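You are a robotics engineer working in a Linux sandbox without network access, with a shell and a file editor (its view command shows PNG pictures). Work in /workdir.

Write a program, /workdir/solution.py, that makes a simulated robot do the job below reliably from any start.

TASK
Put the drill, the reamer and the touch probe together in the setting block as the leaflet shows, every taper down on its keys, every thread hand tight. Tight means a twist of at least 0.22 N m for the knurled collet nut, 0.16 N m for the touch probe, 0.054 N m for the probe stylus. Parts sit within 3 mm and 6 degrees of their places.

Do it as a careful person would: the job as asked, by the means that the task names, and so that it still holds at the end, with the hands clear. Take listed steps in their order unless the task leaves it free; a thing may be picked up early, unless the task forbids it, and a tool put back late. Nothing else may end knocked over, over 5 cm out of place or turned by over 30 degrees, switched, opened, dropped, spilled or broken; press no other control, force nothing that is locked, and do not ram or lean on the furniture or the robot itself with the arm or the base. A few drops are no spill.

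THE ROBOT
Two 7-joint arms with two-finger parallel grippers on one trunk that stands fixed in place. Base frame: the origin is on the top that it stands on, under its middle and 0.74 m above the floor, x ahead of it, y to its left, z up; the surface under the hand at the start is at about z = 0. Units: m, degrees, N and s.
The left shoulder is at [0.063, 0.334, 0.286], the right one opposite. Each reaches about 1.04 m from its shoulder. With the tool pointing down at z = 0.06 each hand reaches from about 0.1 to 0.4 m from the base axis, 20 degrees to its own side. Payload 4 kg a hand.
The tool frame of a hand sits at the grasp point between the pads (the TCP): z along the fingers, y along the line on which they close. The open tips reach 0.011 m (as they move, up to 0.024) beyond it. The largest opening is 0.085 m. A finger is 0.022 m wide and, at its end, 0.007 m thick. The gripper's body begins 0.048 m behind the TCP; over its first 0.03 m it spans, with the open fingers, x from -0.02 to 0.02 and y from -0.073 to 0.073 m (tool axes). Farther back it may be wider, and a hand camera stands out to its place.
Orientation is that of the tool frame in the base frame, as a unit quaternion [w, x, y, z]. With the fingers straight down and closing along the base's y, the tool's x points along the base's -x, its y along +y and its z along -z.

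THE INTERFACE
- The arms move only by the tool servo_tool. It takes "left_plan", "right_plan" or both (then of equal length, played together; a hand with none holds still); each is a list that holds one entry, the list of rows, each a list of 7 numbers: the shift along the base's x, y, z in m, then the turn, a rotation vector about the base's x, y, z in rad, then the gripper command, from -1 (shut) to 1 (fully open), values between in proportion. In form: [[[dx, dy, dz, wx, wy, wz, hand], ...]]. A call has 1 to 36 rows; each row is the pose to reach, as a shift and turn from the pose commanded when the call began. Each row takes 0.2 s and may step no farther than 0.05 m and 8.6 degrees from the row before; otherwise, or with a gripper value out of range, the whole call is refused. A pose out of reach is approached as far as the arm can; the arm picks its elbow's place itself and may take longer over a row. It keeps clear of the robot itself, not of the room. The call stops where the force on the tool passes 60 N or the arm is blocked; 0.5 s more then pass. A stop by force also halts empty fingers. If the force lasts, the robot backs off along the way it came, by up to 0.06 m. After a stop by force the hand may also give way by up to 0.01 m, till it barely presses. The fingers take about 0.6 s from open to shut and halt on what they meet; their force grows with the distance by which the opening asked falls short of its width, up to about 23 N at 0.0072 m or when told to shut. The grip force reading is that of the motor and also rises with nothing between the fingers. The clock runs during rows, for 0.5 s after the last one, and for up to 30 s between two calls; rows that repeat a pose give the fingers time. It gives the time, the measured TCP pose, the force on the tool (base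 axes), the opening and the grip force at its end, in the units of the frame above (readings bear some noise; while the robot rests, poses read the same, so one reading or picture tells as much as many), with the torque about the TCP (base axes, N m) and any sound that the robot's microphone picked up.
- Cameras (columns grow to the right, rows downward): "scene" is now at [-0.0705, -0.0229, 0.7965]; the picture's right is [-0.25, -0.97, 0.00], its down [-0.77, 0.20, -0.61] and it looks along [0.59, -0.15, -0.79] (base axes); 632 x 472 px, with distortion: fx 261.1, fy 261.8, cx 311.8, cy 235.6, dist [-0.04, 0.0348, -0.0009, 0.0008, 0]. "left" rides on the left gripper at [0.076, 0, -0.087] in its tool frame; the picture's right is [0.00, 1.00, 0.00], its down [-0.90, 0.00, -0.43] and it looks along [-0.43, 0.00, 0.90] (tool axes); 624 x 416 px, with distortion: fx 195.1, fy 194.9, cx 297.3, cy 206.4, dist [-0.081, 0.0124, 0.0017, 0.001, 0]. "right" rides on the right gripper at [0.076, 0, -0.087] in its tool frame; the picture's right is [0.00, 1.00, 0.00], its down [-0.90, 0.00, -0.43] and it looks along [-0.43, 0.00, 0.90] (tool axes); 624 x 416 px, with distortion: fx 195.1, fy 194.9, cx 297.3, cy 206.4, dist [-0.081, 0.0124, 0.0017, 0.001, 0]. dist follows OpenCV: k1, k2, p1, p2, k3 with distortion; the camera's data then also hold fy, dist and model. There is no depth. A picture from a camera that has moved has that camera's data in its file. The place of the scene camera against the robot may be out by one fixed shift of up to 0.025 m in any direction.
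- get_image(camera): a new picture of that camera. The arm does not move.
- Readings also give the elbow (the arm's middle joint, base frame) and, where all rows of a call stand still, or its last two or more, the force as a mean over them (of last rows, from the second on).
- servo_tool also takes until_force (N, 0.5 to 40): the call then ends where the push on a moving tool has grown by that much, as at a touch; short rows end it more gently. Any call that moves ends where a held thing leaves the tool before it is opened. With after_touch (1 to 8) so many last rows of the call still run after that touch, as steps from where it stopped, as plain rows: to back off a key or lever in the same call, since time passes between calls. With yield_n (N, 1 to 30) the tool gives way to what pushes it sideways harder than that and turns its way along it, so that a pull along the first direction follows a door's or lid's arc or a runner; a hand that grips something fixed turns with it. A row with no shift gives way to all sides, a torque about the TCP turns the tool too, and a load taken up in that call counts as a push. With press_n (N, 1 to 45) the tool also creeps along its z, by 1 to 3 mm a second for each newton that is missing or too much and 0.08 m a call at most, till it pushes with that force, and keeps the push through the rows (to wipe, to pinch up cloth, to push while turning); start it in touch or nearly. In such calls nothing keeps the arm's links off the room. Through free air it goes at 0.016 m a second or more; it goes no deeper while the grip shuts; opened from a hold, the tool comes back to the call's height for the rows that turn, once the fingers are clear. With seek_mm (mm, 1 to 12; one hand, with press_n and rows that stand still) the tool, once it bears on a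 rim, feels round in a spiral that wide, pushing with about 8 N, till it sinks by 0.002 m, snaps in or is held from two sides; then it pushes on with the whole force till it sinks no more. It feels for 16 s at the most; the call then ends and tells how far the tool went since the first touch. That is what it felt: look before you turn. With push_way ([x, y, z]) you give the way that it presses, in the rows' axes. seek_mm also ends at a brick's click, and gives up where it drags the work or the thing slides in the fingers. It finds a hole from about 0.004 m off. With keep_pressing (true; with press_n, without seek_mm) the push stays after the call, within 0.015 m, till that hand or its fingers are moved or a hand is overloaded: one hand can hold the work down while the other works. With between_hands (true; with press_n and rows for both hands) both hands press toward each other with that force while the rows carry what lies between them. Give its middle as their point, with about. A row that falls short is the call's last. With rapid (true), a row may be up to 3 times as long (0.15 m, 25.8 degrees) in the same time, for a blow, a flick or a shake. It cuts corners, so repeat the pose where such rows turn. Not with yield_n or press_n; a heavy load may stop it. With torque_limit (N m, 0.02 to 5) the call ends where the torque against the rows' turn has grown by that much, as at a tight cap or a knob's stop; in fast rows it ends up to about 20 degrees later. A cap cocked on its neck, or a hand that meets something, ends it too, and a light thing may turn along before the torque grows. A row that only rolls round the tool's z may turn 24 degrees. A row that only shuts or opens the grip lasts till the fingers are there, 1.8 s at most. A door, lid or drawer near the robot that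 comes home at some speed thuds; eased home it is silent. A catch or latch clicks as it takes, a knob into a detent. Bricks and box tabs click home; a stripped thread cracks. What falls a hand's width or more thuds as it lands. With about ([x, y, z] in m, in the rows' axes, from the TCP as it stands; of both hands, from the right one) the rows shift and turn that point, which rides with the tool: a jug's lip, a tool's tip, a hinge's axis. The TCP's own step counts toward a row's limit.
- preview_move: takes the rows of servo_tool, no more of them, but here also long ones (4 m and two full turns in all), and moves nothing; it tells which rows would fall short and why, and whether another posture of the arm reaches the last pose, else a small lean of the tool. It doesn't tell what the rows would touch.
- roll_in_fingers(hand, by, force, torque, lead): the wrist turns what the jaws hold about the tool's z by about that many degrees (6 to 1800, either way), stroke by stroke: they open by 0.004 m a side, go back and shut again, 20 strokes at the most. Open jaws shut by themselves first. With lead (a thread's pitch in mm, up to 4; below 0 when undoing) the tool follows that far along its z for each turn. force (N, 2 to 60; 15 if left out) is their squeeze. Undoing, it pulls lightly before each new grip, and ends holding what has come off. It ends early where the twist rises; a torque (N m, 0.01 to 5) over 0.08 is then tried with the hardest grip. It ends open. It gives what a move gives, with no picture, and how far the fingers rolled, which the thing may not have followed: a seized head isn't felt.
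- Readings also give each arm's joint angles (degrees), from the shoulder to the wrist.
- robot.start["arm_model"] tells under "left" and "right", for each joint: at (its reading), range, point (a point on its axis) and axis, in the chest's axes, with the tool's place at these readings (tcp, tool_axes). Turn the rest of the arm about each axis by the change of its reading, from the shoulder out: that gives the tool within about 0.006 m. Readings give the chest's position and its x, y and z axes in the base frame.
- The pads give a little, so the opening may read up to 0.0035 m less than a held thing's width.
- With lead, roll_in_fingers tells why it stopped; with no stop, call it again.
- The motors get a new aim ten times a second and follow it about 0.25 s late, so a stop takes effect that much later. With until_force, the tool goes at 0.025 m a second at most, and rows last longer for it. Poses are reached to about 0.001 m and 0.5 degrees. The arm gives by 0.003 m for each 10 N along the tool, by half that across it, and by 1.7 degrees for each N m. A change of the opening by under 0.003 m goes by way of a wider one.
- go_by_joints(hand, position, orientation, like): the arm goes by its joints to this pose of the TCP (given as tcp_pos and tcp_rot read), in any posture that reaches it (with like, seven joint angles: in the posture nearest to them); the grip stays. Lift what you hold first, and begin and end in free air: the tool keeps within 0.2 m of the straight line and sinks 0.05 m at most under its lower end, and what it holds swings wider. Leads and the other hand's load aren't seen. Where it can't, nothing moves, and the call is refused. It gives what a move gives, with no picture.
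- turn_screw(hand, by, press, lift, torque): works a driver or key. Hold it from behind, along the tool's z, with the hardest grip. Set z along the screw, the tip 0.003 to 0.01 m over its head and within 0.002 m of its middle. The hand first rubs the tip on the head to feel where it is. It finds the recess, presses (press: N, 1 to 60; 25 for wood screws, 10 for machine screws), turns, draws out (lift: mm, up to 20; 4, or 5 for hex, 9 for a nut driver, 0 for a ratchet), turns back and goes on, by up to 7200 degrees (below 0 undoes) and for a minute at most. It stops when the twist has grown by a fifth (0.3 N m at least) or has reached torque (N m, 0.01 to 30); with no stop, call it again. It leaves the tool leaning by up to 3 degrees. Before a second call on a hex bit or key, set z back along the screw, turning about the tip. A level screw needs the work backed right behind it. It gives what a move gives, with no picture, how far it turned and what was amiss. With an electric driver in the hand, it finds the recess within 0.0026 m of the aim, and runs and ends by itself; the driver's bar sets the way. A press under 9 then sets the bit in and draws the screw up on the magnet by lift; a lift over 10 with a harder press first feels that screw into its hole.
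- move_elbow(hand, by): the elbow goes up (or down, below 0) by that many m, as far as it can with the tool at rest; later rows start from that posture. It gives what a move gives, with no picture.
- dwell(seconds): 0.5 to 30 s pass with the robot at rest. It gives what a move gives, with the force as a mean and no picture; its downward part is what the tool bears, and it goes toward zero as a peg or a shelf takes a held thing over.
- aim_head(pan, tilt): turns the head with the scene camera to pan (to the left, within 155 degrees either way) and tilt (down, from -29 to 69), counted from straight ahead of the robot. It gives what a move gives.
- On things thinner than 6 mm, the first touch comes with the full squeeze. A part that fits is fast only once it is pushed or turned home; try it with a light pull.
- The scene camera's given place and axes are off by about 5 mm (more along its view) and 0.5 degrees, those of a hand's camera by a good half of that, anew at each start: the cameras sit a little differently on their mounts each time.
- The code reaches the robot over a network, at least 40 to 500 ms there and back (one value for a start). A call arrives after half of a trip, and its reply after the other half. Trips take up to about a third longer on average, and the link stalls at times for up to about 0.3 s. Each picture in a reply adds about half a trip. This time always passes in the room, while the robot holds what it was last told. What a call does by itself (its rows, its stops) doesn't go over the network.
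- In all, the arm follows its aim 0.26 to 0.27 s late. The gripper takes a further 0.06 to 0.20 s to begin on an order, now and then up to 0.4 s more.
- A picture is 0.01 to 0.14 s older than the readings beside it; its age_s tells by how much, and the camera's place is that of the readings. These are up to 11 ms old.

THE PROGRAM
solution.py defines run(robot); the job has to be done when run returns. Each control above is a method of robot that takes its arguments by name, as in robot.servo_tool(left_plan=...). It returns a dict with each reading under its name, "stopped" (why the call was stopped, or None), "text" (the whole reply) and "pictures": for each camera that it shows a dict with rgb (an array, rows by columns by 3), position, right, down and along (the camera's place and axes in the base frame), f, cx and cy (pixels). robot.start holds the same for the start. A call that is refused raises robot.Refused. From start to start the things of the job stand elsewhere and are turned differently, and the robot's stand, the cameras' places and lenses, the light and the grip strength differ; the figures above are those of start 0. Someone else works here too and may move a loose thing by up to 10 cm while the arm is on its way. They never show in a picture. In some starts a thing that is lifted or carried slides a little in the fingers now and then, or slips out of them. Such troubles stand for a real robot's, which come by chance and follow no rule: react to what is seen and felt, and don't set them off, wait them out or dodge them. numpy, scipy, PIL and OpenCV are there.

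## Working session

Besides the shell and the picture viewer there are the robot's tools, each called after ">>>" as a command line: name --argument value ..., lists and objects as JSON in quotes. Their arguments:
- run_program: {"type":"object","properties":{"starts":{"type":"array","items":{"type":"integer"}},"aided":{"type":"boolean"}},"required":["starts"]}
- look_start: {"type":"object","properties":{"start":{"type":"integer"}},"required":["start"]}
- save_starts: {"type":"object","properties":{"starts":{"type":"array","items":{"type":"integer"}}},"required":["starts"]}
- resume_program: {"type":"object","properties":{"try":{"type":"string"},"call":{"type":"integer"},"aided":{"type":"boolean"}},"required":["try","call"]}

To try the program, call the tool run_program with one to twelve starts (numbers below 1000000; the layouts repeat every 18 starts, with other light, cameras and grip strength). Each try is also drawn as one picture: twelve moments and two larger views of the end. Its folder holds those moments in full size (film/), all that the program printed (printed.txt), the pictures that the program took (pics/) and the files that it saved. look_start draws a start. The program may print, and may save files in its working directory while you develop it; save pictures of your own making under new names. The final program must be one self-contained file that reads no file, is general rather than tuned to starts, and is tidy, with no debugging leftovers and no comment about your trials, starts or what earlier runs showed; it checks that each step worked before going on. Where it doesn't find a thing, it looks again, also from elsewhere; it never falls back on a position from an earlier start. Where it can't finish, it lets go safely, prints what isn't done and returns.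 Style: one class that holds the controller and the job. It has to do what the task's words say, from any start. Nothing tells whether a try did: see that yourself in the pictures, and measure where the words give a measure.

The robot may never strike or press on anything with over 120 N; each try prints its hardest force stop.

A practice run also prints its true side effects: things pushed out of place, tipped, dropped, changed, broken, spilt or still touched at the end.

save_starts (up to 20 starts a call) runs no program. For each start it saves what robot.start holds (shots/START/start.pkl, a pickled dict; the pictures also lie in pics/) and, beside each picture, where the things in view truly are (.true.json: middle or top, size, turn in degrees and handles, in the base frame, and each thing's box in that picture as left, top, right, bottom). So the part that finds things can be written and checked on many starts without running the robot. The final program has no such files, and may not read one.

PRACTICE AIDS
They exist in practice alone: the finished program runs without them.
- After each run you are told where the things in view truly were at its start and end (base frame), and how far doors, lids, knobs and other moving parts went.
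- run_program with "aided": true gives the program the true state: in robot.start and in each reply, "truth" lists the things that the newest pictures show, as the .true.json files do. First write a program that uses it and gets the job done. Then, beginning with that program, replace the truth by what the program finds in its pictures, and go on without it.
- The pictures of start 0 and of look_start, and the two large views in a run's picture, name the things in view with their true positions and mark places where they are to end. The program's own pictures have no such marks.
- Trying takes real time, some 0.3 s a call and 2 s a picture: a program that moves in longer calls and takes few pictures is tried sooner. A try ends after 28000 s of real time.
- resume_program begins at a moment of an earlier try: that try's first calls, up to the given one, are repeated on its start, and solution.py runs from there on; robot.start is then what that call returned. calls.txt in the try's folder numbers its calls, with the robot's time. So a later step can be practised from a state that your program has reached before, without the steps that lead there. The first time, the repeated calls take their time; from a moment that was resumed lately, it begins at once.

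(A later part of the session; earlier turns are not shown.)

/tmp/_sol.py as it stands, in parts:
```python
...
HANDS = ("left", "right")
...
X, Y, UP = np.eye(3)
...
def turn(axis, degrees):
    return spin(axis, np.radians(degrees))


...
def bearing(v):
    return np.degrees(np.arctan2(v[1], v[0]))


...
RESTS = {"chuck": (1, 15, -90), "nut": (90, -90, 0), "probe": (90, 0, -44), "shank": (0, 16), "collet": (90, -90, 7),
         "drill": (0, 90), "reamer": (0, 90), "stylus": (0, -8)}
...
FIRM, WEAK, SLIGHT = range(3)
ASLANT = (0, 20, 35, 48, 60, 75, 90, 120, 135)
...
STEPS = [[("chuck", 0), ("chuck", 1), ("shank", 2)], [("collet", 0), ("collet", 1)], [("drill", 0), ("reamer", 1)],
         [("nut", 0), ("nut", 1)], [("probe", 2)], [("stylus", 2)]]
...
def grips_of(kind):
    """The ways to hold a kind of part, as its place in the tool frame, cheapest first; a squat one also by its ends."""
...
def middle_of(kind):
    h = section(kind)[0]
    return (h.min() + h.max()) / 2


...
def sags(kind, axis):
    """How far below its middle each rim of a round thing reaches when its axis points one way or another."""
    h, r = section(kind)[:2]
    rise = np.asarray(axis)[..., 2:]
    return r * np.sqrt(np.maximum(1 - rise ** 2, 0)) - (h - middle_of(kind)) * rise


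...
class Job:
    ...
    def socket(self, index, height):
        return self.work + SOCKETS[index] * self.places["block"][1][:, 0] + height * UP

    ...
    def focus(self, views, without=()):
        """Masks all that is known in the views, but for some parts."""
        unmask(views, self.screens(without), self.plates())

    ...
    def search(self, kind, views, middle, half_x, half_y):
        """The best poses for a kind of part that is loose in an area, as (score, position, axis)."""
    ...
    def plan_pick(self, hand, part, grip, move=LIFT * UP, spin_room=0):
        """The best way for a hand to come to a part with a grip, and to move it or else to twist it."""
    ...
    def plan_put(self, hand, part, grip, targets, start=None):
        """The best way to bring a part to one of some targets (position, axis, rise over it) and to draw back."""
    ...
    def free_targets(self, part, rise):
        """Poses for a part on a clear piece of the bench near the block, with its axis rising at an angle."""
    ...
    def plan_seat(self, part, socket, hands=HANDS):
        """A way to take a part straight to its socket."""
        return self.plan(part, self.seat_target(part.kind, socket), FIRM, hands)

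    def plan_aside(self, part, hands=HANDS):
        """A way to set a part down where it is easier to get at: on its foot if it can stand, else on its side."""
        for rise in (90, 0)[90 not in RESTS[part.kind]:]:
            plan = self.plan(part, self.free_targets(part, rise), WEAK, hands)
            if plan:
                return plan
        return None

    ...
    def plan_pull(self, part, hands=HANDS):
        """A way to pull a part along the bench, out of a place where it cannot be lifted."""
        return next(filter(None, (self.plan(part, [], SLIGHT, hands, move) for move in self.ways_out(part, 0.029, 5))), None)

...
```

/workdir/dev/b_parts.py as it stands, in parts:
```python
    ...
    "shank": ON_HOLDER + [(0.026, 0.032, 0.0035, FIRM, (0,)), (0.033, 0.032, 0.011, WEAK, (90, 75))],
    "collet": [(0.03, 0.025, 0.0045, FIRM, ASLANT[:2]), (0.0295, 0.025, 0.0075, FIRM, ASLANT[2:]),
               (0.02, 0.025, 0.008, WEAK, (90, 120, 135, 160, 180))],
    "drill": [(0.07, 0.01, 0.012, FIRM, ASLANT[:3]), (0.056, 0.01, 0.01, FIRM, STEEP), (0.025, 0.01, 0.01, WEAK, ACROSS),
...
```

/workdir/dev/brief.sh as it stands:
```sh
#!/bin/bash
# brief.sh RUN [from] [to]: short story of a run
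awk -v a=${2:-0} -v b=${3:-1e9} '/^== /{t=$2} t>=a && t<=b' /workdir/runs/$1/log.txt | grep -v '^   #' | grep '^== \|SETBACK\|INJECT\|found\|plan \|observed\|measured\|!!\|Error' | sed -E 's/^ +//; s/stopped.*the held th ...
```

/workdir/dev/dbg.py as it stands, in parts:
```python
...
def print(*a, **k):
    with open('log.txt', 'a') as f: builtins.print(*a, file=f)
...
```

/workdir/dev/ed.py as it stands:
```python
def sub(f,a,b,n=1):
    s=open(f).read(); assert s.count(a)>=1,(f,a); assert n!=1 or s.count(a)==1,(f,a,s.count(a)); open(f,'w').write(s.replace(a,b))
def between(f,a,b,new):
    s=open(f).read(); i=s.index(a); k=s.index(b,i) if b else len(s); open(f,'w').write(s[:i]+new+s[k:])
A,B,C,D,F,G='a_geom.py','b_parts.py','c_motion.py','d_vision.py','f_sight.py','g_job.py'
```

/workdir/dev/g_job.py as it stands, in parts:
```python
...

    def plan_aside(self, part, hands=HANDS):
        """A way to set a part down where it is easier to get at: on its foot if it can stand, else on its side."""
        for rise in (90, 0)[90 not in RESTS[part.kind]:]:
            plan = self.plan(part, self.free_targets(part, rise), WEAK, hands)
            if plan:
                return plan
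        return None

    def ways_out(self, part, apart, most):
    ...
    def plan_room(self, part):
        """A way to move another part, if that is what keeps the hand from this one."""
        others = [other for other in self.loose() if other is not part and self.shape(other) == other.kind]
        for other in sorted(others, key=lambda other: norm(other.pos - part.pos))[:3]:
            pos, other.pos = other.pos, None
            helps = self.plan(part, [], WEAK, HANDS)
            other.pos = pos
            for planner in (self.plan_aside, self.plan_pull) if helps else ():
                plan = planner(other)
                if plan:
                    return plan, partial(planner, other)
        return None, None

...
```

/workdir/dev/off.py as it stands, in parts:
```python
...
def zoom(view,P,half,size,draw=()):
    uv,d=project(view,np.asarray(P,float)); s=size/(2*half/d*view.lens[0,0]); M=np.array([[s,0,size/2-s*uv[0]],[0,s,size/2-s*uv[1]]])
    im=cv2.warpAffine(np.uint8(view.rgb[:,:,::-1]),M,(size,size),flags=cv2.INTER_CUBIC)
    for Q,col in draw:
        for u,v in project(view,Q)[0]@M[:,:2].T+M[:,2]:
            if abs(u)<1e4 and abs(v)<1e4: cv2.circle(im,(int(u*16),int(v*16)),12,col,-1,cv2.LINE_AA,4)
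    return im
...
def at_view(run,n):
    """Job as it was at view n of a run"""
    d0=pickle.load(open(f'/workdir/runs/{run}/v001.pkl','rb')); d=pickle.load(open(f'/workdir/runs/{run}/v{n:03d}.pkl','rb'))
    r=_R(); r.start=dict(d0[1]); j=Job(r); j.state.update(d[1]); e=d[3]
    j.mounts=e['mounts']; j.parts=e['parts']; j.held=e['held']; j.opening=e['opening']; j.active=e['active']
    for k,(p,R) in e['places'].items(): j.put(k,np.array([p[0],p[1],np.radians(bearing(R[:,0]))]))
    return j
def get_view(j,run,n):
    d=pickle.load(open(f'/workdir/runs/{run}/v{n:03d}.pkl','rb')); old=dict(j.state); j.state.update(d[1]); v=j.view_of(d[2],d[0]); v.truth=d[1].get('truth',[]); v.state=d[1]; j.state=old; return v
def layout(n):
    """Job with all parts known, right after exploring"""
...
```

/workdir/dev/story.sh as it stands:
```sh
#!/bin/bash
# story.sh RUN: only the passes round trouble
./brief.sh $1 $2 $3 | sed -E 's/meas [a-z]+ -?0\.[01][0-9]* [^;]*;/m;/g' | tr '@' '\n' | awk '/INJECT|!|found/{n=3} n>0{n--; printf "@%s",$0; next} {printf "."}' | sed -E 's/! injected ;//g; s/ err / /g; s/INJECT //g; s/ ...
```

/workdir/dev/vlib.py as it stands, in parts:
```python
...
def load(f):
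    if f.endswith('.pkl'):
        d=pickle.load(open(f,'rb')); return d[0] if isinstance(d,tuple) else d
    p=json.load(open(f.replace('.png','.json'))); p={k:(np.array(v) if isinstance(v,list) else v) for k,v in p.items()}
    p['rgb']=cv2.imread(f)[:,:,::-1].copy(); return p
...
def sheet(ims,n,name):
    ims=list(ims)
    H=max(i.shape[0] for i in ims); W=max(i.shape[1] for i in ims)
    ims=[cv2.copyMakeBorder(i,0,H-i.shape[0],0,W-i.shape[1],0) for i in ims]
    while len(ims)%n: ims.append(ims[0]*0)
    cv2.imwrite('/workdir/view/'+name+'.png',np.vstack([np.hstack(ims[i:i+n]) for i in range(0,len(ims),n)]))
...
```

```bash
cd /workdir/dev; for r in 022_start2 023_start7 024_start11 024_start17; do grep -A3 "observed collet.*180/180" ../runs/$r/log.txt | grep "plan "; done; for s in 8 7; do echo "--- $s"; ./brief.sh 029_start$s 50 | sed -E 's/meas [a-z]+ -?0\.[01][0-9]* [^;]*;/m;/g' | cut -c1-3500; done
```

```text
   plan collet right 160 0.02 6.1 0.045 7.9 plan_aside
   plan collet left 160 0.02 6.1 0.045 8.7 plan_aside
   plan collet right 160 0.02 6.1 0.045 9.0 plan_aside
   plan collet right 160 0.02 6.1 0.045 9.1 plan_aside
--- 8
@110;obs chuck 0.28 err [0,-0,-0] 88/88;plan chuck left 65 0.012 0.6 0.066 0.4 seat;@172;!! go_by_joints it found no way there; nothing moved;INJECT drop chuck [ 0.249 -0.045  0.182] [-0.   -0.55  0.84];! injected ;@182;m;m;m;m;m;m;m;m;m;m;m;obs chuck 0.29 err [-0,-1,-0] 90/89;plan chuck left 75 0.012 0.9 0.066 0.3 seat;@625;! the left arm finds no way ;@625;@731;meas chuck 0.44 0.0835 err [0,-0,-0] 0/0;meas chuck 0.41 0.0835 err [0,-0,-0] 0/0;@766;meas chuck 0.39 0.077 err [0,-0,-1] 0/0;meas chuck 0.37 0.0775 err [0,-0,-0] 0/0;@776;m;m;m;m;m;obs shank 0.18 err [0,0,0] 75/74;plan shank right 75 0.012 0.9 0.066 1.7 seat;INJECT drop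 in lift shank;! injected ;@1185;m;m;m;m;m;m;m;found chuck 0.16 err [2,0,0] 75/75;m;m;m;obs chuck 0.19 err [1,0,-1] 75/75;plan chuck left 40 0.038 2.9 0.039 6.5 aside;@2050;
--- 7
@100;obs chuck 0.25 err [-0,-0,-0] 90/91;plan chuck right 75 0.012 3.3 0.066 1.5 seat;@159;@179;meas chuck 0.32 0.083 err [-0,0,-1] 0/0;meas chuck 0.35 0.083 err [-0,0,-1] 0/0;@209;meas chuck 0.33 0.0765 err [-0,-1,-1] 0/0;meas chuck 0.37 0.077 err [-0,-1,-1] 0/0;@218;obs chuck 0.24 err [1,-0,1] 76/75;plan chuck left 55 0.012 1.4 0.066 3.5 seat;@278;@302;meas chuck 0.33 0.084 err [-0,0,0] 0/0;meas chuck 0.35 0.0835 err [-0,0,-0] 0/0;@339;meas chuck 0.34 0.0775 err [-1,-0,-0] 0/0;meas chuck 0.38 0.0775 err [-1,-0,-0] 0/0;@356;obs shank 0.17 err [0,-1,0] 74/74;plan shank right 75 0.012 0.9 0.066 0.6 seat;@408;@429;meas shank 0.28 0.0835 err [-0,-0,-1] 0/0;meas shank 0.26 0.0835 err [-0,-0,-1] 0/0;@463;m;meas shank 0.2 0.0775 err [-0,-0,-1] 0/0;@473;obs collet 0.25 err [0,-1,0] 0/0;plan collet right 0 0.03 0.0 0.045 0.2 seat;@503;@519;meas collet 0.34 0.108 err [-0,-0,0] 0/0;meas collet 0.35 0.1075 err [-0,-0,-0] 0/0;@530;obs collet 0.19 err [-0,-0,0] 83/83;plan collet right 20 0.03 3.7 0.045 3.7 seat;! the collet is not between the fingers ;@568;found collet 0.15 err [-0,-2,0] 83/83;obs collet 0.14 err [3,-2,0] 84/83;plan collet left 75 0.0295 1.9 0.045 0.5 seat;@634;!! go_by_joints it found no way there; nothing moved;INJECT drop collet [ 0.502 -0.021  0.267] [ 0.22 -0.64  0.74];! injected ;@650;m;m;m;m;m;found collet 0.14 err [-600,197,-113] 83/0;obs collet 0.13 err [-613,195,-113] 83/0;@985;obs collet 0.14 err [-634,205,-113] 84/0;@994;obs collet 0.14 err [-654,210,-113] 84/0;plan collet left 60 0.0295 1.6 0.045 0.5 seat;! the collet has moved ;@1009;obs collet 0.14 err [-688,227,-113] 84/0;@1019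;obs collet 0.14 err [-723,227,-113] 84/0;@1030;obs collet 0.14 err [-740,240,-113] 83/0;plan collet left 60 0.0295 1.6 0.045 0.5 seat;! the collet has moved ;@1049;obs collet 0.11 err [-749,248,-113] 84/0;@1056;found collet 0.14 err [-586,277,-113] 84/0;obs collet 0.09 err [-592,274,-113] 82/0;@1094;m;m;m;m;m;! the collet was not found ;@1379;m;m;m;m;m;m;! the collet was not found ;@1657;m;m;m;m;m;m;!! go_by_joints it found no way there; nothing moved;! the collet was not found ;@1935;m;m;m;m;m;! the collet was not found ;@2212;Not done (the collet was not found): collet on socket 2,drill on socket 1,reamer on socket 2,nut on socket 1,n;
```

```bash
cd /workdir/dev; ./story.sh 029_start10 | cut -c1-3000; echo; ./story.sh 029_start12 | cut -c1-3000
```

```text
.@0;found chuck 0.29 [-1,0,0] 74/74;found chuck 0.24 [0,-1,0] 88/89;found nut 0.54 [0,-1,0] 0/0;found nut 0.35 [0,-1,0] 0/0;found probe 0.42 [0,-1,0] 0/0;found shank 0.14 [0,-1,0] 75/74;found collet 0.31 [0,-1,0] 0/0;found collet 0.19 [0,-1,0] 0/0;@92;obs chuck 0.28 [0,0,0] 75/74;plan chuck right 75 0.012 0.9 0.066 2.3 seat;@156;..................@646;drop drill [ 0.443 -0.156  0.152] [ 0.02 -0.04  1.  ];@652;m;m;meas drill -0.2 0.1185 [-312,-245,158] 0/90;m;m;m;found drill 0.24 [1,-2,0] 90/90;obs reamer 0.45 [0,-1,0] 0/0;plan reamer right 0 0.06 0.0 0.029 0.4 seat;@1016;drop reamer [ 0.467 -0.246  0.138] [ 0.01 -0.01  1.  ];@1020;found reamer 0.27 [1,0,0] 91/90;obs reamer 0.3 [3,-2,2] 91/90;plan reamer right 48 0.054 4.0 0.029 2.0 seat;@1085;@1103;m;m;.@1147;obs drill 0.49 [0,0,0] 90/90;! the drill cannot be gripped where it is ;@1200;obs drill 0.41 [1,-2,0] 90/90;! the drill cannot be gripped where it is ;@1240;obs drill 0.39 [1,-2,0] 90/90;! the drill cannot be gripped where it is ;@1280;obs drill 0.35 [1,-2,0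] 90/90;! the drill cannot be gripped where it is ;@1320;obs drill 0.33 [1,-2,0] 90/90;! the drill cannot be gripped where it is ;@1360;obs drill 0.31 [1,-2,0] 90/90;! the drill cannot be gripped where it is ;@1400;obs drill 0.29 [1,-2,0] 89/90;! the drill cannot be gripped where it is ;@1440;obs drill 0.27 [1,-2,0] 90/90;! the drill cannot be gripped where it is ;@1480;obs drill 0.25 [1,-2,0] 90/90;! the drill cannot be gripped where it is ;@1520;obs drill 0.23 [1,-2,0] 90/90;! the drill cannot be gripped where it is ;@1561;obs drill 0.21 [1,-2,0] 90/90;! the drill cannot be gripped where it is ;@1601;obs drill 0.2 [1,-2,0] 90/90;! the drill cannot be gripped where it is ;@1641;m;m;m;m;m;m;! the drill was not found ;@1934;m;m;m;m;m;found drill 0.3 [0,0,0] 89/90;obs drill 0.47 [1,-3,0] 91/90;! the drill cannot be gripped where it is ;@2246;

.@0;found chuck 0.2 [0,0,0] 89/89;found chuck 0.18 [0,0,0] 90/89;found nut 0.55 [0,0,0] 0/0;found nut 0.5 [0,0,0] 0/0;found probe 0.46 [0,1,0] 0/0;found shank 0.16 [0,0,-1] 91/94;found collet 0.28 [0,0,0] 0/0;found collet 0.27 [0,0,0] 0/0;@97;obs chuck 0.2 [0,-1,0] 89/89;plan chuck right 75 0.012 2.3 0.066 2.6 seat;@163;!! go_by_joints it found no way there; nothing moved;@188;meas chuck 0.36 0.084 [0,0,0] 0/0;meas chuck 0.38 0.084 [0,0,0] 0/0;@227;meas chuck 0.35 0.077 [0,0,-1] 0/0;meas chuck 0.37 0.0775 [0,0,0] 0/0;.........@507;! the right arm SLIP;@510;found collet 0.18 [0,1,0] 82/83;obs collet 0.25 [0,0,0] 0/0;plan collet right 0 0.03 0.0 0.045 0.5 seat;@569;@588;meas collet 0.48 0.107 [-1,0,-1] 0/0;meas collet 0.32 0.107 [-1,0,-1] 0/0;.........@834;drop reamer [ 0.468 -0.246  0.151] [ 0.   -0.03  1.  ];@840;found reamer 0.21 [0,1,0] 89/90;obs reamer 0.28 [0,-3,0] 91/90;plan reamer right 75 0.054 4.2 0.029 1.7 seat;@901;@924;meas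 reamer 0.24 0.1085 [1,0,0] 0/0;m;..@1002;drop nut [ 0.319 -0.285  0.136] [ 0.04 -0.04  1.  ];@1008;found nut 0.51 [0,1,0] 0/0;obs nut 0.5 [0,0,0] 0/0;plan nut right 0 0.016 0.0 0.063 0.9 seat;@1062;@1179;meas nut 0.42 0.119 [0,0,0] 0/0;meas nut 0.41 0.119 [0,0,0] 0/0;.@1240;drop nut [ 0.347 -0.245  0.141] [-0.   -0.01  1.  ];@1245;m;found nut 0.28 [1,1,0] 90/90;obs nut 0.44 [0,0,0] 90/90;plan nut right 75 0.016 2.5 0.063 2.5 seat;@1455;! the right arm SLIP;@1466;m;m;m;m;m;m;found nut 0.35 [0,0,0] 0/0;obs nut 0.53 [0,0,0] 0/0;plan nut right 48 0.016 1.9 0.063 0.5 seat;@1857;@1880;meas nut 0.44 0.125 [-1,0,0] 0/0;..@2045;drop probe [ 0.411 -0.008  0.108] [ 0. -0.  1.];@2050;found probe 0.44 [0,0,0] 0/0;obs probe 0.41 [0,0,0] 0/0;plan probe right 0 0.016 0.0 0.064 0.2 seat;@2100;! the probe does not go in ;@2342;@2355;obs probe 0.32 [0,0,0] 0/0;plan probe right 0 0.016 0.0 0.064 0.4 seat;..@2488;obs stylus 0.32 [0,0,0] 0/0;plan stylus right 0 0.015 0.0 0.033 1.4 seat;drop in lift stylus;@2522;found stylus 0.19 [0,0,0] 101/102;obs stylus 0.25 [-1,0,0] 100/102;plan stylus right 60 0.018 3.4 0.033 2.3 seat;@2585;@2600;meas stylus 0.21 0.147 [0,0,0] 0/0;meas stylus 0.27 0.147 [0,0,0] 0/0;..
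```

```bash
cd /workdir/dev; cat > t37.py <<'E'
"""every rest pose in the open: how many moves to the seat"""
from off import *
rng=np.random.default_rng(1)
SOCK={k:s for st in STEPS for k,s in st}
def chain(j,p):
    out=[]
    for n in range(5):
        pl=j.plan_seat(p,SOCK[p.kind])
        if pl: return out+[f'seat{pl.grip.tilt}/{pl.total:.0f}']
        pl=j.plan_aside(p)
        if not pl: return out+['STUCK']
        put=j.plan_put(pl.hand,p,pl.grip,pl.targets,pl.last); pos,axis,_=put.target
        out.append(f'aside{pl.grip.tilt},{pl.grip.height},{pl.grip.cost:.1f}/{pl.total:.0f}>{np.degrees(np.arcsin(axis[2])):.0f}')
        m=pos+middle_of(p.kind)*axis
        if abs(axis[2])<0.5:
            r=min(RESTS[p.kind],key=abs); axis=turn(UP,bearing(axis))@turn(Y,-r)@X
        m[2]=sags(p.kind,axis).max(); p.pos,p.axis=m-middle_of(p.kind)*axis,axis
    return out+['LOOP']
if __name__=='__main__':
  for kind in sys.argv[1:] or RESTS:
    for rise in RESTS[kind]:
      for lay in (6,0,3):
        j=layout(lay); p=next(p for p in j.parts if p.kind==kind)
        ts=j.free_targets(p,rise); pos,axis,_=ts[rng.integers(len(ts))]
        p.pos,p.axis=pos-0.002*UP,axis
        t=time.time(); print(kind,rise,lay,chain(j,p),round(time.time()-t),flush=True)
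E
timeout 570 python t37.py
```

```text
chuck 1 6 ['seat55/3'] 1
chuck 1 0 ['seat75/9'] 7
chuck 1 3 ['seat55/3'] 1
chuck 15 6 ['seat55/1'] 0
chuck 15 0 ['seat55/2'] 0
chuck 15 3 ['seat75/5'] 2
chuck -90 6 ['aside130,0.012,2.1/4>0', 'seat65/7'] 6
chuck -90 0 ['aside110,0.012,1.8/4>0', 'seat65/7'] 6
chuck -90 3 ['aside130,0.012,2.1/3>0', 'seat75/7'] 7
nut 90 6 ['seat20/2'] 0
nut 90 0 ['seat0/2'] 0
nut 90 3 ['seat0/1'] 0
nut -90 6 ['aside160,0.008,4.4/7>0', 'seat48/5'] 4
nut -90 0 ['aside160,0.008,4.4/8>0', 'seat60/3'] 4
nut -90 3 ['aside160,0.008,4.4/7>0', 'seat48/5'] 4
nut 0 6 ['seat75/8'] 3
nut 0 0 ['seat48/4'] 1
nut 0 3 ['seat48/3'] 0
probe 90 6 ['seat0/2'] 0
probe 90 0 ['seat0/2'] 0
probe 90 3 ['seat0/2'] 0
probe 0 6 ['aside120,0.016,3.1/4>0', 'seat75/5'] 17
probe 0 0 ['seat75/5'] 1
probe 0 3 ['seat48/4'] 1
probe -44 6 ['aside135,0.016,3.4/4>0', 'seat75/5'] 15
probe -44 0 ['aside135,0.016,3.4/5>0', 'aside90,0.016,2.8/4>0', 'aside90,0.016,2.8/4>0', 'aside90,0.016,2.8/4>0', 'aside90,0.016,2.8/4>0', 'LOOP'] 98
probe -44 3 ['seat75/4'] 0
shank 0 6 ['aside110,0.012,1.8/3>0', 'aside110,0.012,1.8/3>0', 'aside110,0.012,1.8/3>0', 'seat75/7'] 30
shank 0 0 ['seat65/5'] 2
shank 0 3 ['seat75/11'] 8
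shank 16 6 ['seat45/1'] 1
shank 16 0 ['seat55/1'] 1
shank 16 3 ['seat55/3'] 1
collet 90 6 ['seat0/2'] 0
collet 90 0 ['seat0/1'] 0
collet 90 3 ['seat0/1'] 0
collet -90 6 ['STUCK'] 6
collet -90 0 ['STUCK'] 4
collet -90 3 ['STUCK'] 5
collet 7 6 ['seat20/4'] 0
collet 7 0 ['seat60/4'] 1
collet 7 3 ['seat60/4'] 1
drill 0 6 ['seat60/6'] 1
drill 0 0 ['aside90,0.056,4.3/6>0', 'aside90,0.056,4.3/6>0', 'seat60/6'] 12
drill 0 3 ['seat60/6'] 1
drill 90 6 ['seat0/2'] 1
drill 90 0 ['seat0/2'] 0
drill 90 3 ['seat0/2'] 0
reamer 0 6 ['seat75/7'] 1
reamer 0 0 ['seat75/7'] 1
reamer 0 3 ['seat75/6'] 1
reamer 90 6 ['seat0/2'] 0
reamer 90 0 ['seat0/1'] 0
reamer 90 3 ['seat0/2'] 0
stylus 0 6 ['seat75/4'] 1
stylus 0 0 ['seat75/6'] 3
stylus 0 3 ['seat75/5'] 1
stylus -8 6 ['seat75/7'] 2
stylus -8 0 ['seat75/10'] 4
stylus -8 3 ['seat75/5'] 1
```

```bash
cd /workdir/runs; grep -h "held thing left" */log.txt | grep '^   #' | cut -c1-140 | head -60; grep -c "has slipped out" */log.txt | grep -v ':0'
```

```text
   #106 t280.6 r go_by_joints  -> [378.2,-207.8,183.6] F[0.8,-0.5,-0.1] Mz0.01 o0.2 {'stopped': 'stopped (right hand): the held thing left t
   #104 t269.1 r 5r [0.0,0.0,70.0] 0d  -> [148.8,101.3,127.8] F[-0.1,-0.4,-1.2] Mz-0.03 o0.1 {'stopped': 'stopped in row 5 (right hand): the
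   #126 t343.2 l 6r [0.0,0.0,30.0] 0d  -> [216.5,-280.6,34.8] F[-0.1,-0.1,1.0] Mz-0.03 o0.0 {'stopped': 'stopped in row 3 (left hand): the h
   #75 t192.3 r 5r [0.0,0.0,70.0] 0d  -> [427.5,-35.1,67.0] F[0.4,-0.5,0.4] Mz-0.04 o0.1 {'stopped': 'stopped in row 1 (right hand): the hel
   #185 t403.2 l go_by_joints  -> [398.1,-116.9,288.3] F[-0.5,1.1,4.1] Mz-0.02 o0.0 {'stopped': 'stopped (left hand): the held thing left th
   #437 t958.7 l 4r [0.0,0.0,60.0] 0d  -> [190.6,-259.8,124.0] F[0.9,-0.5,0.1] Mz-0.01 o0.3 {'stopped': 'stopped in row 4 (left hand): the h
   #326 t771.1 l 2r [0.0,0.0,0.0] 0d  -> [201.1,-285.4,123.2] F[-1.6,-0.3,-0.7] Mz-0.02 o0.1 {'stopped': 'stopped in row 1 (left hand): the 
   #376 t983.7 l 2r [0.0,0.0,0.0] 0d  -> [199.0,-147.0,64.8] F[0.4,-0.1,-0.4] Mz0.0 o0.0 {'stopped': 'stopped in row 2 (left hand): the held
   #54 t159.1 r go_by_joints  -> [316.4,-105.9,306.2] F[1.1,-0.3,0.0] Mz0.0 o0.2 {'stopped': 'stopped (right hand): the held thing left the 
   #334 t681.2 l 18r [91.8,229.1,107.7] 109d  -> [279.2,-416.8,123.6] F[0.0,-0.1,-0.5] Mz-0.02 o0.1 {'stopped': 'stopped in row 1 (left hand
   #436 t924.9 r go_by_joints  -> [425.9,-113.5,268.7] F[1.1,-2.8,-2.2] Mz-0.05 o0.0 {'stopped': 'stopped (right hand): the held thing left 
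   #550 t1206.3 l 3r [-5.6,-0.8,0.6] 0d  -> [339.0,-326.2,138.8] F[0.2,-0.5,0.1] Mz0.02 o0.0 {'stopped': 'stopped in row 1 (left hand): the 
   #1260 t3280.6 r 6r [0.0,0.0,30.0] 0d {'until_force': 25} -> [437.1,-325.3,41.6] F[0.1,0.4,-0.1] Mz0.0 o0.0 {'stopped': 'stopped in row 4 
   #619 t1442.1 r 7r [0.4,-0.0,159.7] 0d  -> [273.3,-212.6,119.5] F[-0.3,0.2,1.1] Mz0.01 o0.1 {'stopped': 'stopped in row 2 (right hand): th
   #674 t1602.6 r go_by_joints  -> [435.7,-107.3,304.9] F[-0.9,0.0,0.6] Mz0.01 o0.0 {'stopped': 'stopped (right hand): the held thing left t
   #114 t304.5 l 4r [0.0,0.0,60.0] 0d  -> [235.0,-134.2,71.9] F[1.1,-0.1,-0.6] Mz0.01 o0.0 {'stopped': 'stopped in row 2 (left hand): the he
   #189 t486.9 l 4r [0.0,0.0,60.0] 0d  -> [426.4,-67.7,122.6] F[0.3,0.3,-0.7] Mz-0.04 o0.0 {'stopped': 'stopped in row 4 (left hand): the he
   #213 t531.3 l 4r [0.0,0.0,60.0] 0d  -> [406.3,-62.6,79.7] F[-1.0,-0.6,1.0] Mz0.0 o0.3 {'stopped': 'stopped in row 3 (left hand): the held
   #446 t1037.8 r 6r [0.0,0.0,30.0] 0d {'until_force': 25} -> [499.9,-445.6,57.6] F[0.0,-0.6,-0.7] Mz0.02 o0.1 {'stopped': 'stopped in row 6
   #373 t802.9 l 3r [0.0,0.0,16.0] 0d  -> [348.9,-187.0,169.5] F[0.9,-0.2,0.4] Mz-0.01 o0.2 {'stopped': 'stopped in row 3 (left hand): the h
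   #243 t550.3 r 2r [0.0,0.0,0.0] 0d  -> [176.4,129.7,78.6] F[-0.3,0.1,0.4] Mz0.01 o0.1 {'stopped': 'stopped in row 1 (right hand): the held
   #479 t1200.0 l 4r [0.0,0.0,60.0] 0d  -> [181.9,-407.8,120.2] F[0.0,-0.2,0.5] Mz0.03 o0.0 {'stopped': 'stopped in row 4 (left hand): the h
   #269 t651.2 l go_by_joints  -> [201.6,542.3,1004.4] F[-1.9,-1.9,0.0] Mz0.27 o39.9 {'stopped': 'stopped (left hand): the held thing left t
   #129 t318.2 r 5r [-0.4,-0.3,-89.4] 0d  -> [390.7,-201.3,188.1] F[-0.7,-0.1,-0.1] Mz-0.01 o0.0 {'stopped': 'stopped in row 5 (right hand):
   #135 t339.3 l 6r [0.0,0.0,30.0] 0d {'until_force': 25} -> [40.5,-170.2,69.8] F[0.8,-0.7,-0.8] Mz-0.01 o0.0 {'stopped': 'stopped in row 6 
   #236 t883.7 l go_by_joints  -> [62.7,115.1,303.6] F[-0.3,-0.4,0.2] Mz0.01 o0.1 {'stopped': 'stopped (left hand): the held thing left the 
   #106 t272.6 l 1r [1.1,-0.9,-11.9] 0d {'until_force': 5} -> [298.0,-118.7,191.1] F[0.1,0.4,0.1] Mz0.02 o0.1 {'stopped': 'stopped in row 1 
   #250 t512.6 l 2r [0.0,0.0,0.0] 0d  -> [181.2,125.4,133.4] F[0.3,0.6,-0.9] Mz0.0 o0.0 {'stopped': 'stopped in row 1 (left hand): the held 
   #622 t1409.0 l 4r [0.0,0.0,60.0] 0d  -> [306.0,-452.5,122.1] F[0.4,-0.1,-0.4] Mz0.0 o0.0 {'stopped': 'stopped in row 4 (left hand): the h
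   #648 t1482.5 r 6r [0.0,0.0,30.0] 0d {'until_force': 25} -> [221.0,-504.9,65.8] F[0.5,0.2,-0.5] Mz0.01 o0.0 {'stopped': 'stopped in row 6 
   #211 t510.5 r 5r [-96.0,-7.8,27.1] 0d  -> [403.1,-107.6,181.3] F[-0.9,0.8,1.3] Mz0.0 o0.0 {'stopped': 'stopped in row 1 (right hand): the
   #584 t1466.3 r go_by_joints  -> [79.9,-113.5,254.2] F[-0.1,0.2,-0.4] Mz0.02 o0.0 {'stopped': 'stopped (right hand): the held thing left t
023_start7/log.txt:1
024_start11/log.txt:1
024_start17/log.txt:1
025_start15/log.txt:1
025_start2/log.txt:1
027_start126/log.txt:1
028_start11/log.txt:1
028_start17/log.txt:1
028_start8/log.txt:1
029_start0/log.txt:2
```

```bash
cd /workdir/dev; grep -v '^   #' ../runs/029_start8/log.txt | awk '/INJECT drop chuck/{f=1} f' | grep -v "hole\|^carrier\|^leaflet\|^board" | cut -c1-90 | tr '\n' ';' | sed -E 's/ +/ /g; s/view ([0-9]+) (l|r)[a-z]+/v\1\2/g; s/measured [a-z]+ ([-0-9.]+)[^;]*/m\1/g; s/review [a-z]+ [0-9.]+;//g' | cut -c1-3500; cat > /tmp/tr.py <<'E'
import pickle,glob,sys
last=None
for f in sorted(glob.glob(f'/workdir/runs/{sys.argv[1]}/v*.pkl')):
    import types
    d=pickle.load(open(f,'rb'))
    ts=[(tuple(round(x,3) for x in t['centre']),t['tilt']) for t in d[1].get('truth',[]) if t['name']==sys.argv[2]]
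    if ts!=last: print(f[-8:-4],ts,end=' ')
    last=ts
E
python /tmp/tr.py 029_start8 'collet chuck' | cut -c1-2500
```

```text
INJECT drop chuck [ 0.249 -0.045 0.182] [-0. -0.55 0.84];SETBACK injected ;== 182.8 0; v22l; v23l; v24l; v25l;       v26l; m0.12; v27l; m0.05; v28l; m0.04; v29l; m0.03; v30l; m0.03; v31l; m0.02; v32l; v33l; v34l; v35l; v36l; v37l; v38r; v39r; v40r; v41r; v42r; v43r;          v44r; m0.06; v45r; m0.07; v46r; m0.08; v47r; m0.04; v48r; m0.03; v49r; m0.02; v50r; v51r; v52r; v53r; v54r; v55r; v56r; v57r; v58l; v59l; v60l; v61l; v62l; v63l; no way left [[ 92. 3. 77. 125. -4. 54. 77.]; [-48. -21. 50. 136. 19. 60. 131.]] [0.0327 0.0146]; v64l;          v65l; v66l; observed chuck 0.29 err [-0.0, -1.7, -0.0] tilt 90/89; plan chuck left 75 0.012 0.9 0.066 0.3 plan_seat; v67l; hover 0.36 0.45 1.0 [-0.1747 0.1352 0.0024] err [-0.2, -1.6, -0.1] tilt 89/89; v68l; in hand chuck 75 0.9 believed err [-0.5, 0.0, 0.2] tilt 89/89;== 625.9 0; no way left [[ 66. 29. 51. 122. -44. 55. -34.]; [136. 83. 79. 89. -5. 76. -98.]] [0.04 0.0015];SETBACK the left arm finds no way ;== 625.9 0; v69l; in hand chuck 75 0.9 believed err [-2.2, -0.1, -5.0] tilt 0/11; foot [-0.0006 0.0006 0.1398]; foot [0.0001 0.0006 0.1392]; foot [-0.0001 0.0096 0.1457]; foot [0.0002 0.0095 0.1457]; foot [0.0012 0.0001 0.1394]; foot [0.0013 0.0004 0.1393]; foot [-0.0032 0.0003 0.14 ]; foot [-0.0029 0.0003 0.1399]; foot [ 0.0023 -0.0004 0.1389]; foot [ 0.0026 -0.0004 0.1388]; foot [-0.0056 0.0007 0.1398]; foot [-0.0057 0.0013 0.14 ]; foot [ 0.0057 -0.0001 0.0868]; foot [ 0.0055 -0.0001 0.0863];== 731.5 0; v70l; m0.44; v71l; m0.41; v72l; in hand chuck 0 0.0 believed err [-1.1, 0.0, 0.5] tilt 0/0;== 766.6 0; v73l; m0.39; v74l; m0.37;== 776.6 1; v75l; m0.03; v76l; m0.03; v77l; m0.03; v78l; v79l; v80l; v81l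; v82l; v83l; v84r; v85r; v86r; v87r; v88r; v89r;          v90r; m0.04; v91r; m0.02; v92r; m0.01; v93r; v94r; v95r; v96r; v97r; v98r; v99r; v100r; v101l; v102l; v103l; v104l; v105l; v106l; v107l; v108l;        v109r; v110r; observed shank 0.18 err [0.6, 0.5, 0.5] tilt 75/74; plan shank right 75 0.012 0.9 0.066 1.7 plan_seat; v111r; hover 0.19 0.17 1.0 [ 0.1226 -0.0168 -0.0085] err [0.7, 0.5, 0.5] tilt 75/74; v112r; in hand shank 75 0.9 believed err [0.6, -0.0, -0.5] tilt 75/74;INJECT drop in lift shank;SETBACK injected ;== 1185.0 1; v113r; m0.01; v114r; m0.03; v115r; m0.03; v116r; v117r; v118r; v119r; v120r; v121r; v122l; v123l; v124l; v125l; v126l; v127l;         v128l; m0.01; v129l; m0.05; v130l; m0.04; v131l; v132l; v133l; v134l; v135l; v136l; v137l; v138l; v139r; v140r; v141r; v142r; v143r; v144r; v145r; v146r;         v147r; v148r; v149r; v150r;  v151r; m0.04; v152r; m0.03; v153r; m0.03; v154r; v155r; v156r; v157r; v158r; v159r; v160l; v161l; v162l; v163l; v164l; v165l;         found chuck 0.16 err [2.1, 0.2, 0.2] tilt 75/75; v166l; m0.04; v167l; m0.02; v168l; m0.02; v169l; v170l; v171l; v172l; v173l; v174l; v175l; v176l; v177r; v178r; v179r; v180r; v181r; v182r; v183r; v184r;        v185l; v186l;  observed chuck 0.19 err [1.0, 0.1, -1.1] tilt 75/75; plan chuck left 40 0.038 2.9 0.039 6.5 plan_aside; v187l; hover 0.31 0.58 0.68 [ 0.0139 -0.0056 0.1449] err [1.0, 0.1, -1.0] tilt 74/75; v188l; in hand chuck 40 2.9 believed err [-0.1, -0.7, 1.4] tilt 74/75; v189l; in hand chuck 40 2.9 believed err [-7.0, -0.0, -3.5] tilt 90/78;== 2050.1 1;Not done (it does not come right): chuck on socket 2, shank on socket 3, collet on socket ;
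v001 [((0.368, -0.029, 0.023), 88), ((0.306, 0.095, 0.023), 89)] v021 [((0.369, -0.03, 0.023), 89), ((0.306, 0.095, 0.023), 89)] v022 [((0.24, -0.03, 0.094), 80), ((0.306, 0.095, 0.023), 89)] v068 [((0.24, -0.03, 0.094), 80), ((0.306, 0.094, 0.023), 89)] v069 [((0.237, -0.055, 0.104), 100), ((0.232, -0.048, 0.17), 11)] v070 [((0.274, -0.081, 0.032), 75), ((0.237, -0.046, 0.079), 0)] v072 [((0.274, -0.081, 0.032), 75), ((0.237, -0.045, 0.079), 0)] v073 [((0.274, -0.081, 0.032), 75), ((0.237, -0.046, 0.073), 0)] v189 [((0.395, 0.135, 0.108), 78), ((0.237, -0.046, 0.073), 0)] 
```

```bash
cd /workdir/dev; mkdir -p bak2; cp [a-g]_*.py bak2/; cat > /tmp/ed1.py <<'E'
from ed import *
sub(B,'''               (0.02, 0.025, 0.008, WEAK, (90, 120, 135, 160, 180))],''','''               (0.016, 0.025, 0.006, WEAK, (135, 120)), (0.02, 0.025, 0.008, WEAK, (90, 160, 180))],''')
sub(G,'''    def plan_aside(self, part, hands=HANDS):
        """A way to set a part down where it is easier to get at: on its foot if it can stand, else on its side."""
        for rise in (90, 0)[90 not in RESTS[part.kind]:]:
            plan = self.plan(part, self.free_targets(part, rise), WEAK, hands)
            if plan:
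                return plan
        return None
''','''    def handy(self, kind, pos, axis):
        """Whether a part that lay at a pose could be gripped aslant from its top end, as its seat needs."""
        part = Thing(kind=kind, pos=pos - 0.002 * UP, axis=axis)
        return any(self.plan_pick(hand, part, grip) for grip, hand in product(grips_of(kind), HANDS)
                   if grip.hold == FIRM and grip.tilt in (55, 60))

    def plan_aside(self, part, hands=HANDS):
        """A way to set a part down where it is easier to get at: on its foot if it can stand, else on its side."""
        if not self.plan(part, [], WEAK, hands):
            return None
        standing = 90 in RESTS[part.kind] and self.plan(part, self.free_targets(part, 90), WEAK, hands)
        if standing:
            return standing
        targets = self.free_targets(part, 0)
        handy = [target for target in targets if self.handy(part.kind, *target[:2])]
        return (handy and self.plan(part, handy, WEAK, hands)) or self.plan(part, targets, WEAK, hands)
''')
sub(G,'''            helps = self.plan(part, [], WEAK, HANDS)
''','''            helps = self.plan_aside(part) or self.plan_pull(part)
''')
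E
PYTHONPATH=. python /tmp/ed1.py; timeout 570 python t37.py collet probe shank drill nut
```

```text
collet 90 6 ['seat35/2'] 1
collet 90 0 ['seat0/1'] 0
collet 90 3 ['seat0/2'] 0
collet -90 6 ['aside135,0.016,3.0/4>0', 'seat20/5'] 16
collet -90 0 ['aside135,0.016,3.0/4>0', 'seat75/4'] 13
collet -90 3 ['aside135,0.016,3.0/4>0', 'seat60/5'] 13
collet 7 6 ['seat75/8'] 5
collet 7 0 ['seat60/5'] 1
collet 7 3 ['seat60/5'] 1
probe 90 6 ['seat20/2'] 0
probe 90 0 ['seat0/2'] 0
probe 90 3 ['seat0/2'] 0
probe 0 6 ['seat35/4'] 0
probe 0 0 ['seat60/5'] 1
probe 0 3 ['seat75/10'] 7
probe -44 6 ['seat75/9'] 2
probe -44 0 ['seat75/7'] 2
probe -44 3 ['seat75/5'] 1
shank 0 6 ['seat55/1'] 0
shank 0 0 ['seat55/2'] 1
shank 0 3 ['seat75/3'] 1
shank 16 6 ['seat75/3'] 3
shank 16 0 ['seat65/3'] 1
shank 16 3 ['seat55/2'] 1
drill 0 6 ['aside90,0.056,4.3/7>0', 'seat75/6'] 16
drill 0 0 ['aside90,0.056,4.3/6>0', 'seat75/6'] 8
drill 0 3 ['seat60/6'] 1
drill 90 6 ['seat0/1'] 0
drill 90 0 ['seat0/2'] 0
drill 90 3 ['seat0/1'] 0
nut 90 6 ['seat0/2'] 0
nut 90 0 ['seat0/2'] 0
nut 90 3 ['seat0/2'] 0
nut -90 6 ['aside160,0.008,4.4/7>0', 'seat48/5'] 12
nut -90 0 ['aside160,0.008,4.4/8>0', 'seat48/5'] 12
nut -90 3 ['aside160,0.008,4.4/7>0', 'seat48/5'] 11
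nut 0 6 ['seat48/4'] 1
nut 0 0 ['seat48/5'] 1
nut 0 3 ['seat48/4'] 1
```

```bash
cd /workdir/dev; grep -A12 "plan collet right 20 0.03 3.7" ../runs/029_start7/log.txt | cut -c1-200; echo; for f in ../runs/0{1[6-9],2*}_*/log.txt; do awk -v f=$f '/observed/{o=$NF; k=$2} /^   plan /{if(k==$2 && o !~ /\/0$/ && $2!="chuck" && $2!="shank"){p=$2" "o" g"$4" c"$6" "$NF; n=0} else p=""} p&&/^== /{print p, "ok"; p=""} p&&/SETBACK/{print p, $3,$4,$5,$6,$7; p=""}' $f; done | sed -E 's/ [0-9]+\/([0-9]+)/ t\1/; s/plan_//' | sort | uniq -c | awk '{$1=$1};1' | tr '\n' ';'
```

```text
   plan collet right 20 0.03 3.7 0.045 3.7 plan_seat
   #233 t553.1 r 2r [0.0,0.0,0.0] 0d  -> [209.3,-282.0,106.6] F[0.3,0.2,-0.5] Mz-0.01 o45.6 
   #234 t558.6 r 24r [-14.7,-80.1,-52.0] 123d  -> [195.2,-361.6,55.1] F[0.1,-0.4,0.3] Mz0.0 o45.6 
   view 57 right
   hover 0.2 0.2 1.0 [-0.1403 -0.1229  0.0044] err [-0.5, -1.0, 0.4] tilt 84/83
   #236 t561.6 r 2r [5.4,42.0,-21.7] 0d {'until_force': 8} -> [200.6,-319.6,33.5] F[-1.1,-0.3,0.7] Mz-0.01 o45.6 
   #237 t562.7 r 2r [0.9,6.2,-3.1] 0d {'until_force': 8} -> [201.6,-313.6,30.0] F[0.0,-0.2,-0.7] Mz0.0 o45.6 
   #238 t563.7 r 2r [0.5,4.7,-1.8] 0d {'until_force': 8} -> [201.9,-309.4,27.8] F[-0.3,-0.3,-0.8] Mz-0.01 o45.6 
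   #239 t565.4 r 2r [0.0,0.0,0.0] 0d  -> [201.5,-309.4,28.3] F[-0.1,0.3,0.1] Mz0.02 o0.0 
   #240 t566.8 r 2r [0.0,0.0,0.0] 0d  -> [201.5,-309.4,28.2] F[-0.3,-0.5,-0.5] Mz0.0 o38.7 
   #241 t568.2 r 4r [-7.8,-53.3,26.4] 0d  -> [192.9,-361.6,54.4] F[0.5,0.0,-0.9] Mz0.0 o38.7 
SETBACK the collet is not between the fingers 
== 568.2 4

1 collet 0 g0 c0.0 seat collet has slipped out;18 collet 0 g0 c0.0 seat ok;3 collet 0 g35 c1.0 seat ok;1 collet 0 g48 c1.3 seat ok;1 collet 180 g160 c3.9 pull ok;3 collet t180 g160 c3.9 pull ok;1 collet t180 g160 c6.1 aside collet cannot be brought to;3 collet t180 g160 c6.1 aside ok;1 collet t83 g20 c2.7 seat collet is not between the;1 collet t83 g20 c3.7 seat collet is not between the;3 collet t83 g60 c1.6 seat ok;1 collet t83 g60 c2.2 seat collet has moved;1 collet t83 g60 c2.2 seat collet has slipped out;3 collet t83 g60 c2.2 seat ok;4 collet t83 g75 c1.9 seat ok;5 collet t83 g75 c2.5 seat ok;1 collet t83 g75 c5.1 seat ok;1 collet t83 g75 c5.7 seat ok;1 collet t83 g90 c0 push ok;1 collet t83 g90 c2.0 aside ok;1 collet t84 g60 c1.6 seat ok;11 drill 0 g0 c0.0 seat ok;1 drill t90 g130 c6.4 aside hand met something on its;1 drill t90 g145 c7.0 aside ok;2 drill t90 g48 c5.1 seat ok;1 drill t90 g60 c4.6 seat ok;1 drill t90 g60 c5.4 seat ok;2 drill t90 g75 c4.2 seat ok;1 drill t90 g75 c5.1 seat ok;1 drill t90 g75 c5.7 seat ok;1 drill t90 g90 c4.3 pull ok;1 drill t90 g90 c5.2 aside ok;17 nut 0 g0 c0.0 seat ok;1 nut 0 g20 c1.3 aside;4 nut 0 g20 c1.3 seat ok;1 nut 0 g35 c1.6 seat ok;1 nut t17 g0 c0.0 seat ok;5 nut t180 g160 c3.4 aside ok;1 nut t180 g160 c4.4 aside nut has slipped out;2 nut t180 g160 c4.4 aside ok;1 nut t90 g48 c1.9 aside ok;3 nut t90 g48 c1.9 seat ok;2 nut t90 g60 c2.2 seat ok;1 nut t90 g60 c3.6 seat ok;2 nut t90 g75 c2.5 seat ok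;6 probe 0 g0 c0.0 seat ok;1 probe 0 g20 c1.3 seat left arm stopped: stopped in;4 probe 0 g20 c1.3 seat ok;1 probe 135 g75 c2.5 seat ok;1 probe t134 g75 c3.9 seat ok;1 probe t137 g135 c3.4 aside ok;1 probe t90 g35 c1.6 seat ok;1 probe t90 g75 c2.5 seat ok;1 probe t90 g75 c3.9 seat ok;11 reamer 0 g0 c0.0 seat ok;2 reamer t76 g75 c3.3 seat ok;1 reamer t90 g110 c6.8 aside ok;1 reamer t90 g35 c4.2 pull ok;1 reamer t90 g35 c4.8 aside ok;1 reamer t90 g48 c4.0 seat ok;1 reamer t90 g60 c4.5 seat ok;1 reamer t90 g60 c4.8 seat ok;1 reamer t90 g60 c4.8 seat reamer has slipped out;4 reamer t90 g75 c4.2 seat ok;1 reamer t90 g75 c5.7 seat ok;1 reamer t90 g90 c8.2 pull ok;11 stylus 0 g0 c0.0 seat ok;1 stylus t102 g60 c3.4 seat ok;1 stylus t117 g60 c3.6 seat ok;1 stylus t70 g75 c2.5 seat stylus is not between the;1 stylus t71 g75 c2.5 seat stylus has moved;1 stylus t71 g75 c2.5 seat stylus has slipped out;2 stylus t71 g75 c3.9 seat stylus is not between the;1 stylus t90 g120 c5.5 aside ok;1 stylus t90 g120 c6.3 aside ok;1 stylus t90 g20 c3.7 seat ok;1 stylus t90 g60 c3.4 seat ok;2 stylus t90 g60 c4.2 seat ok;2 stylus t90 g75 c2.4 seat ok;8 stylus t90 g75 c3.9 seat ok;1 stylus t90 g75 c7.7 pull stylus is not between the;1 stylus t90 g90 c2.8 aside ok;
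```

```bash
cd /workdir/dev; cat > /tmp/ed2.py <<'E'
from ed import *
sub(B,'''"collet": [(0.03, 0.025, 0.0045, FIRM, ASLANT[:2]),''','''"collet": [(0.03, 0.025, 0.0045, FIRM, (0,)),''')
E
PYTHONPATH=. python /tmp/ed2.py; cat > t38.py <<'E'
from off import *
run='029_start8'
ims=[]
for ns in ((22,23,24,25),(26,27,28),(29,30,31),(75,76,77),(90,91,92),(113,114,115)):
    j=at_view(run,ns[0]); views=[get_view(j,run,n) for n in ns]; j.focus(views); t=time.time()
    tr=[t_ for t_ in views[-1].truth if t_['name']=='collet chuck']
    c=np.array([0.24,-0.03,0.094] if ns[0]<60 else [0.274,-0.081,0.032])
    r=j.search('chuck',views,j.socket(1,0),0.16,0.1)
    print(ns,[(round(s,2),((p+middle_of('chuck')*a-c)*1000).round().tolist()) for s,p,a in r[:3]],round(time.time()-t))
    ims+=[zoom(v,c,0.1,240) for v in views[:3]]
sheet(ims,6,'a')
E
python t38.py; ls /workdir/view | head
```

```text
(22, 23, 24, 25) [(np.float64(0.02), [202.0, -165.0, -64.0]), (np.float64(0.02), [194.0, -159.0, -59.0]), (np.float64(0.02), [197.0, -162.0, -59.0])] 4
(26, 27, 28) [(np.float64(0.02), [43.0, -17.0, -23.0]), (np.float64(0.02), [43.0, -18.0, -23.0]), (np.float64(0.0), [113.0, -67.0, -64.0])] 2
(29, 30, 31) [(np.float64(0.04), [138.0, -209.0, -73.0]), (np.float64(0.04), [138.0, -208.0, -72.0]), (np.float64(0.02), [201.0, -136.0, -73.0])] 2
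(75, 76, 77) [(np.float64(0.2), [1.0, -0.0, -1.0]), (np.float64(0.2), [1.0, -0.0, -1.0]), (np.float64(0.2), [1.0, -0.0, -1.0])] 2
(90, 91, 92) [(np.float64(0.19), [1.0, 1.0, -2.0]), (np.float64(0.19), [1.0, 1.0, -2.0]), (np.float64(0.18), [1.0, 1.0, -1.0])] 2
(113, 114, 115) [(np.float64(0.14), [1.0, 0.0, -2.0]), (np.float64(0.14), [1.0, 0.0, -2.0]), (np.float64(0.04), [152.0, -90.0, -8.0])] 2
a.png
b.png
inhand.png
sc0.png
sc1.png
sc2.png
t1.png
t10.png
t12.png
t2.png
```

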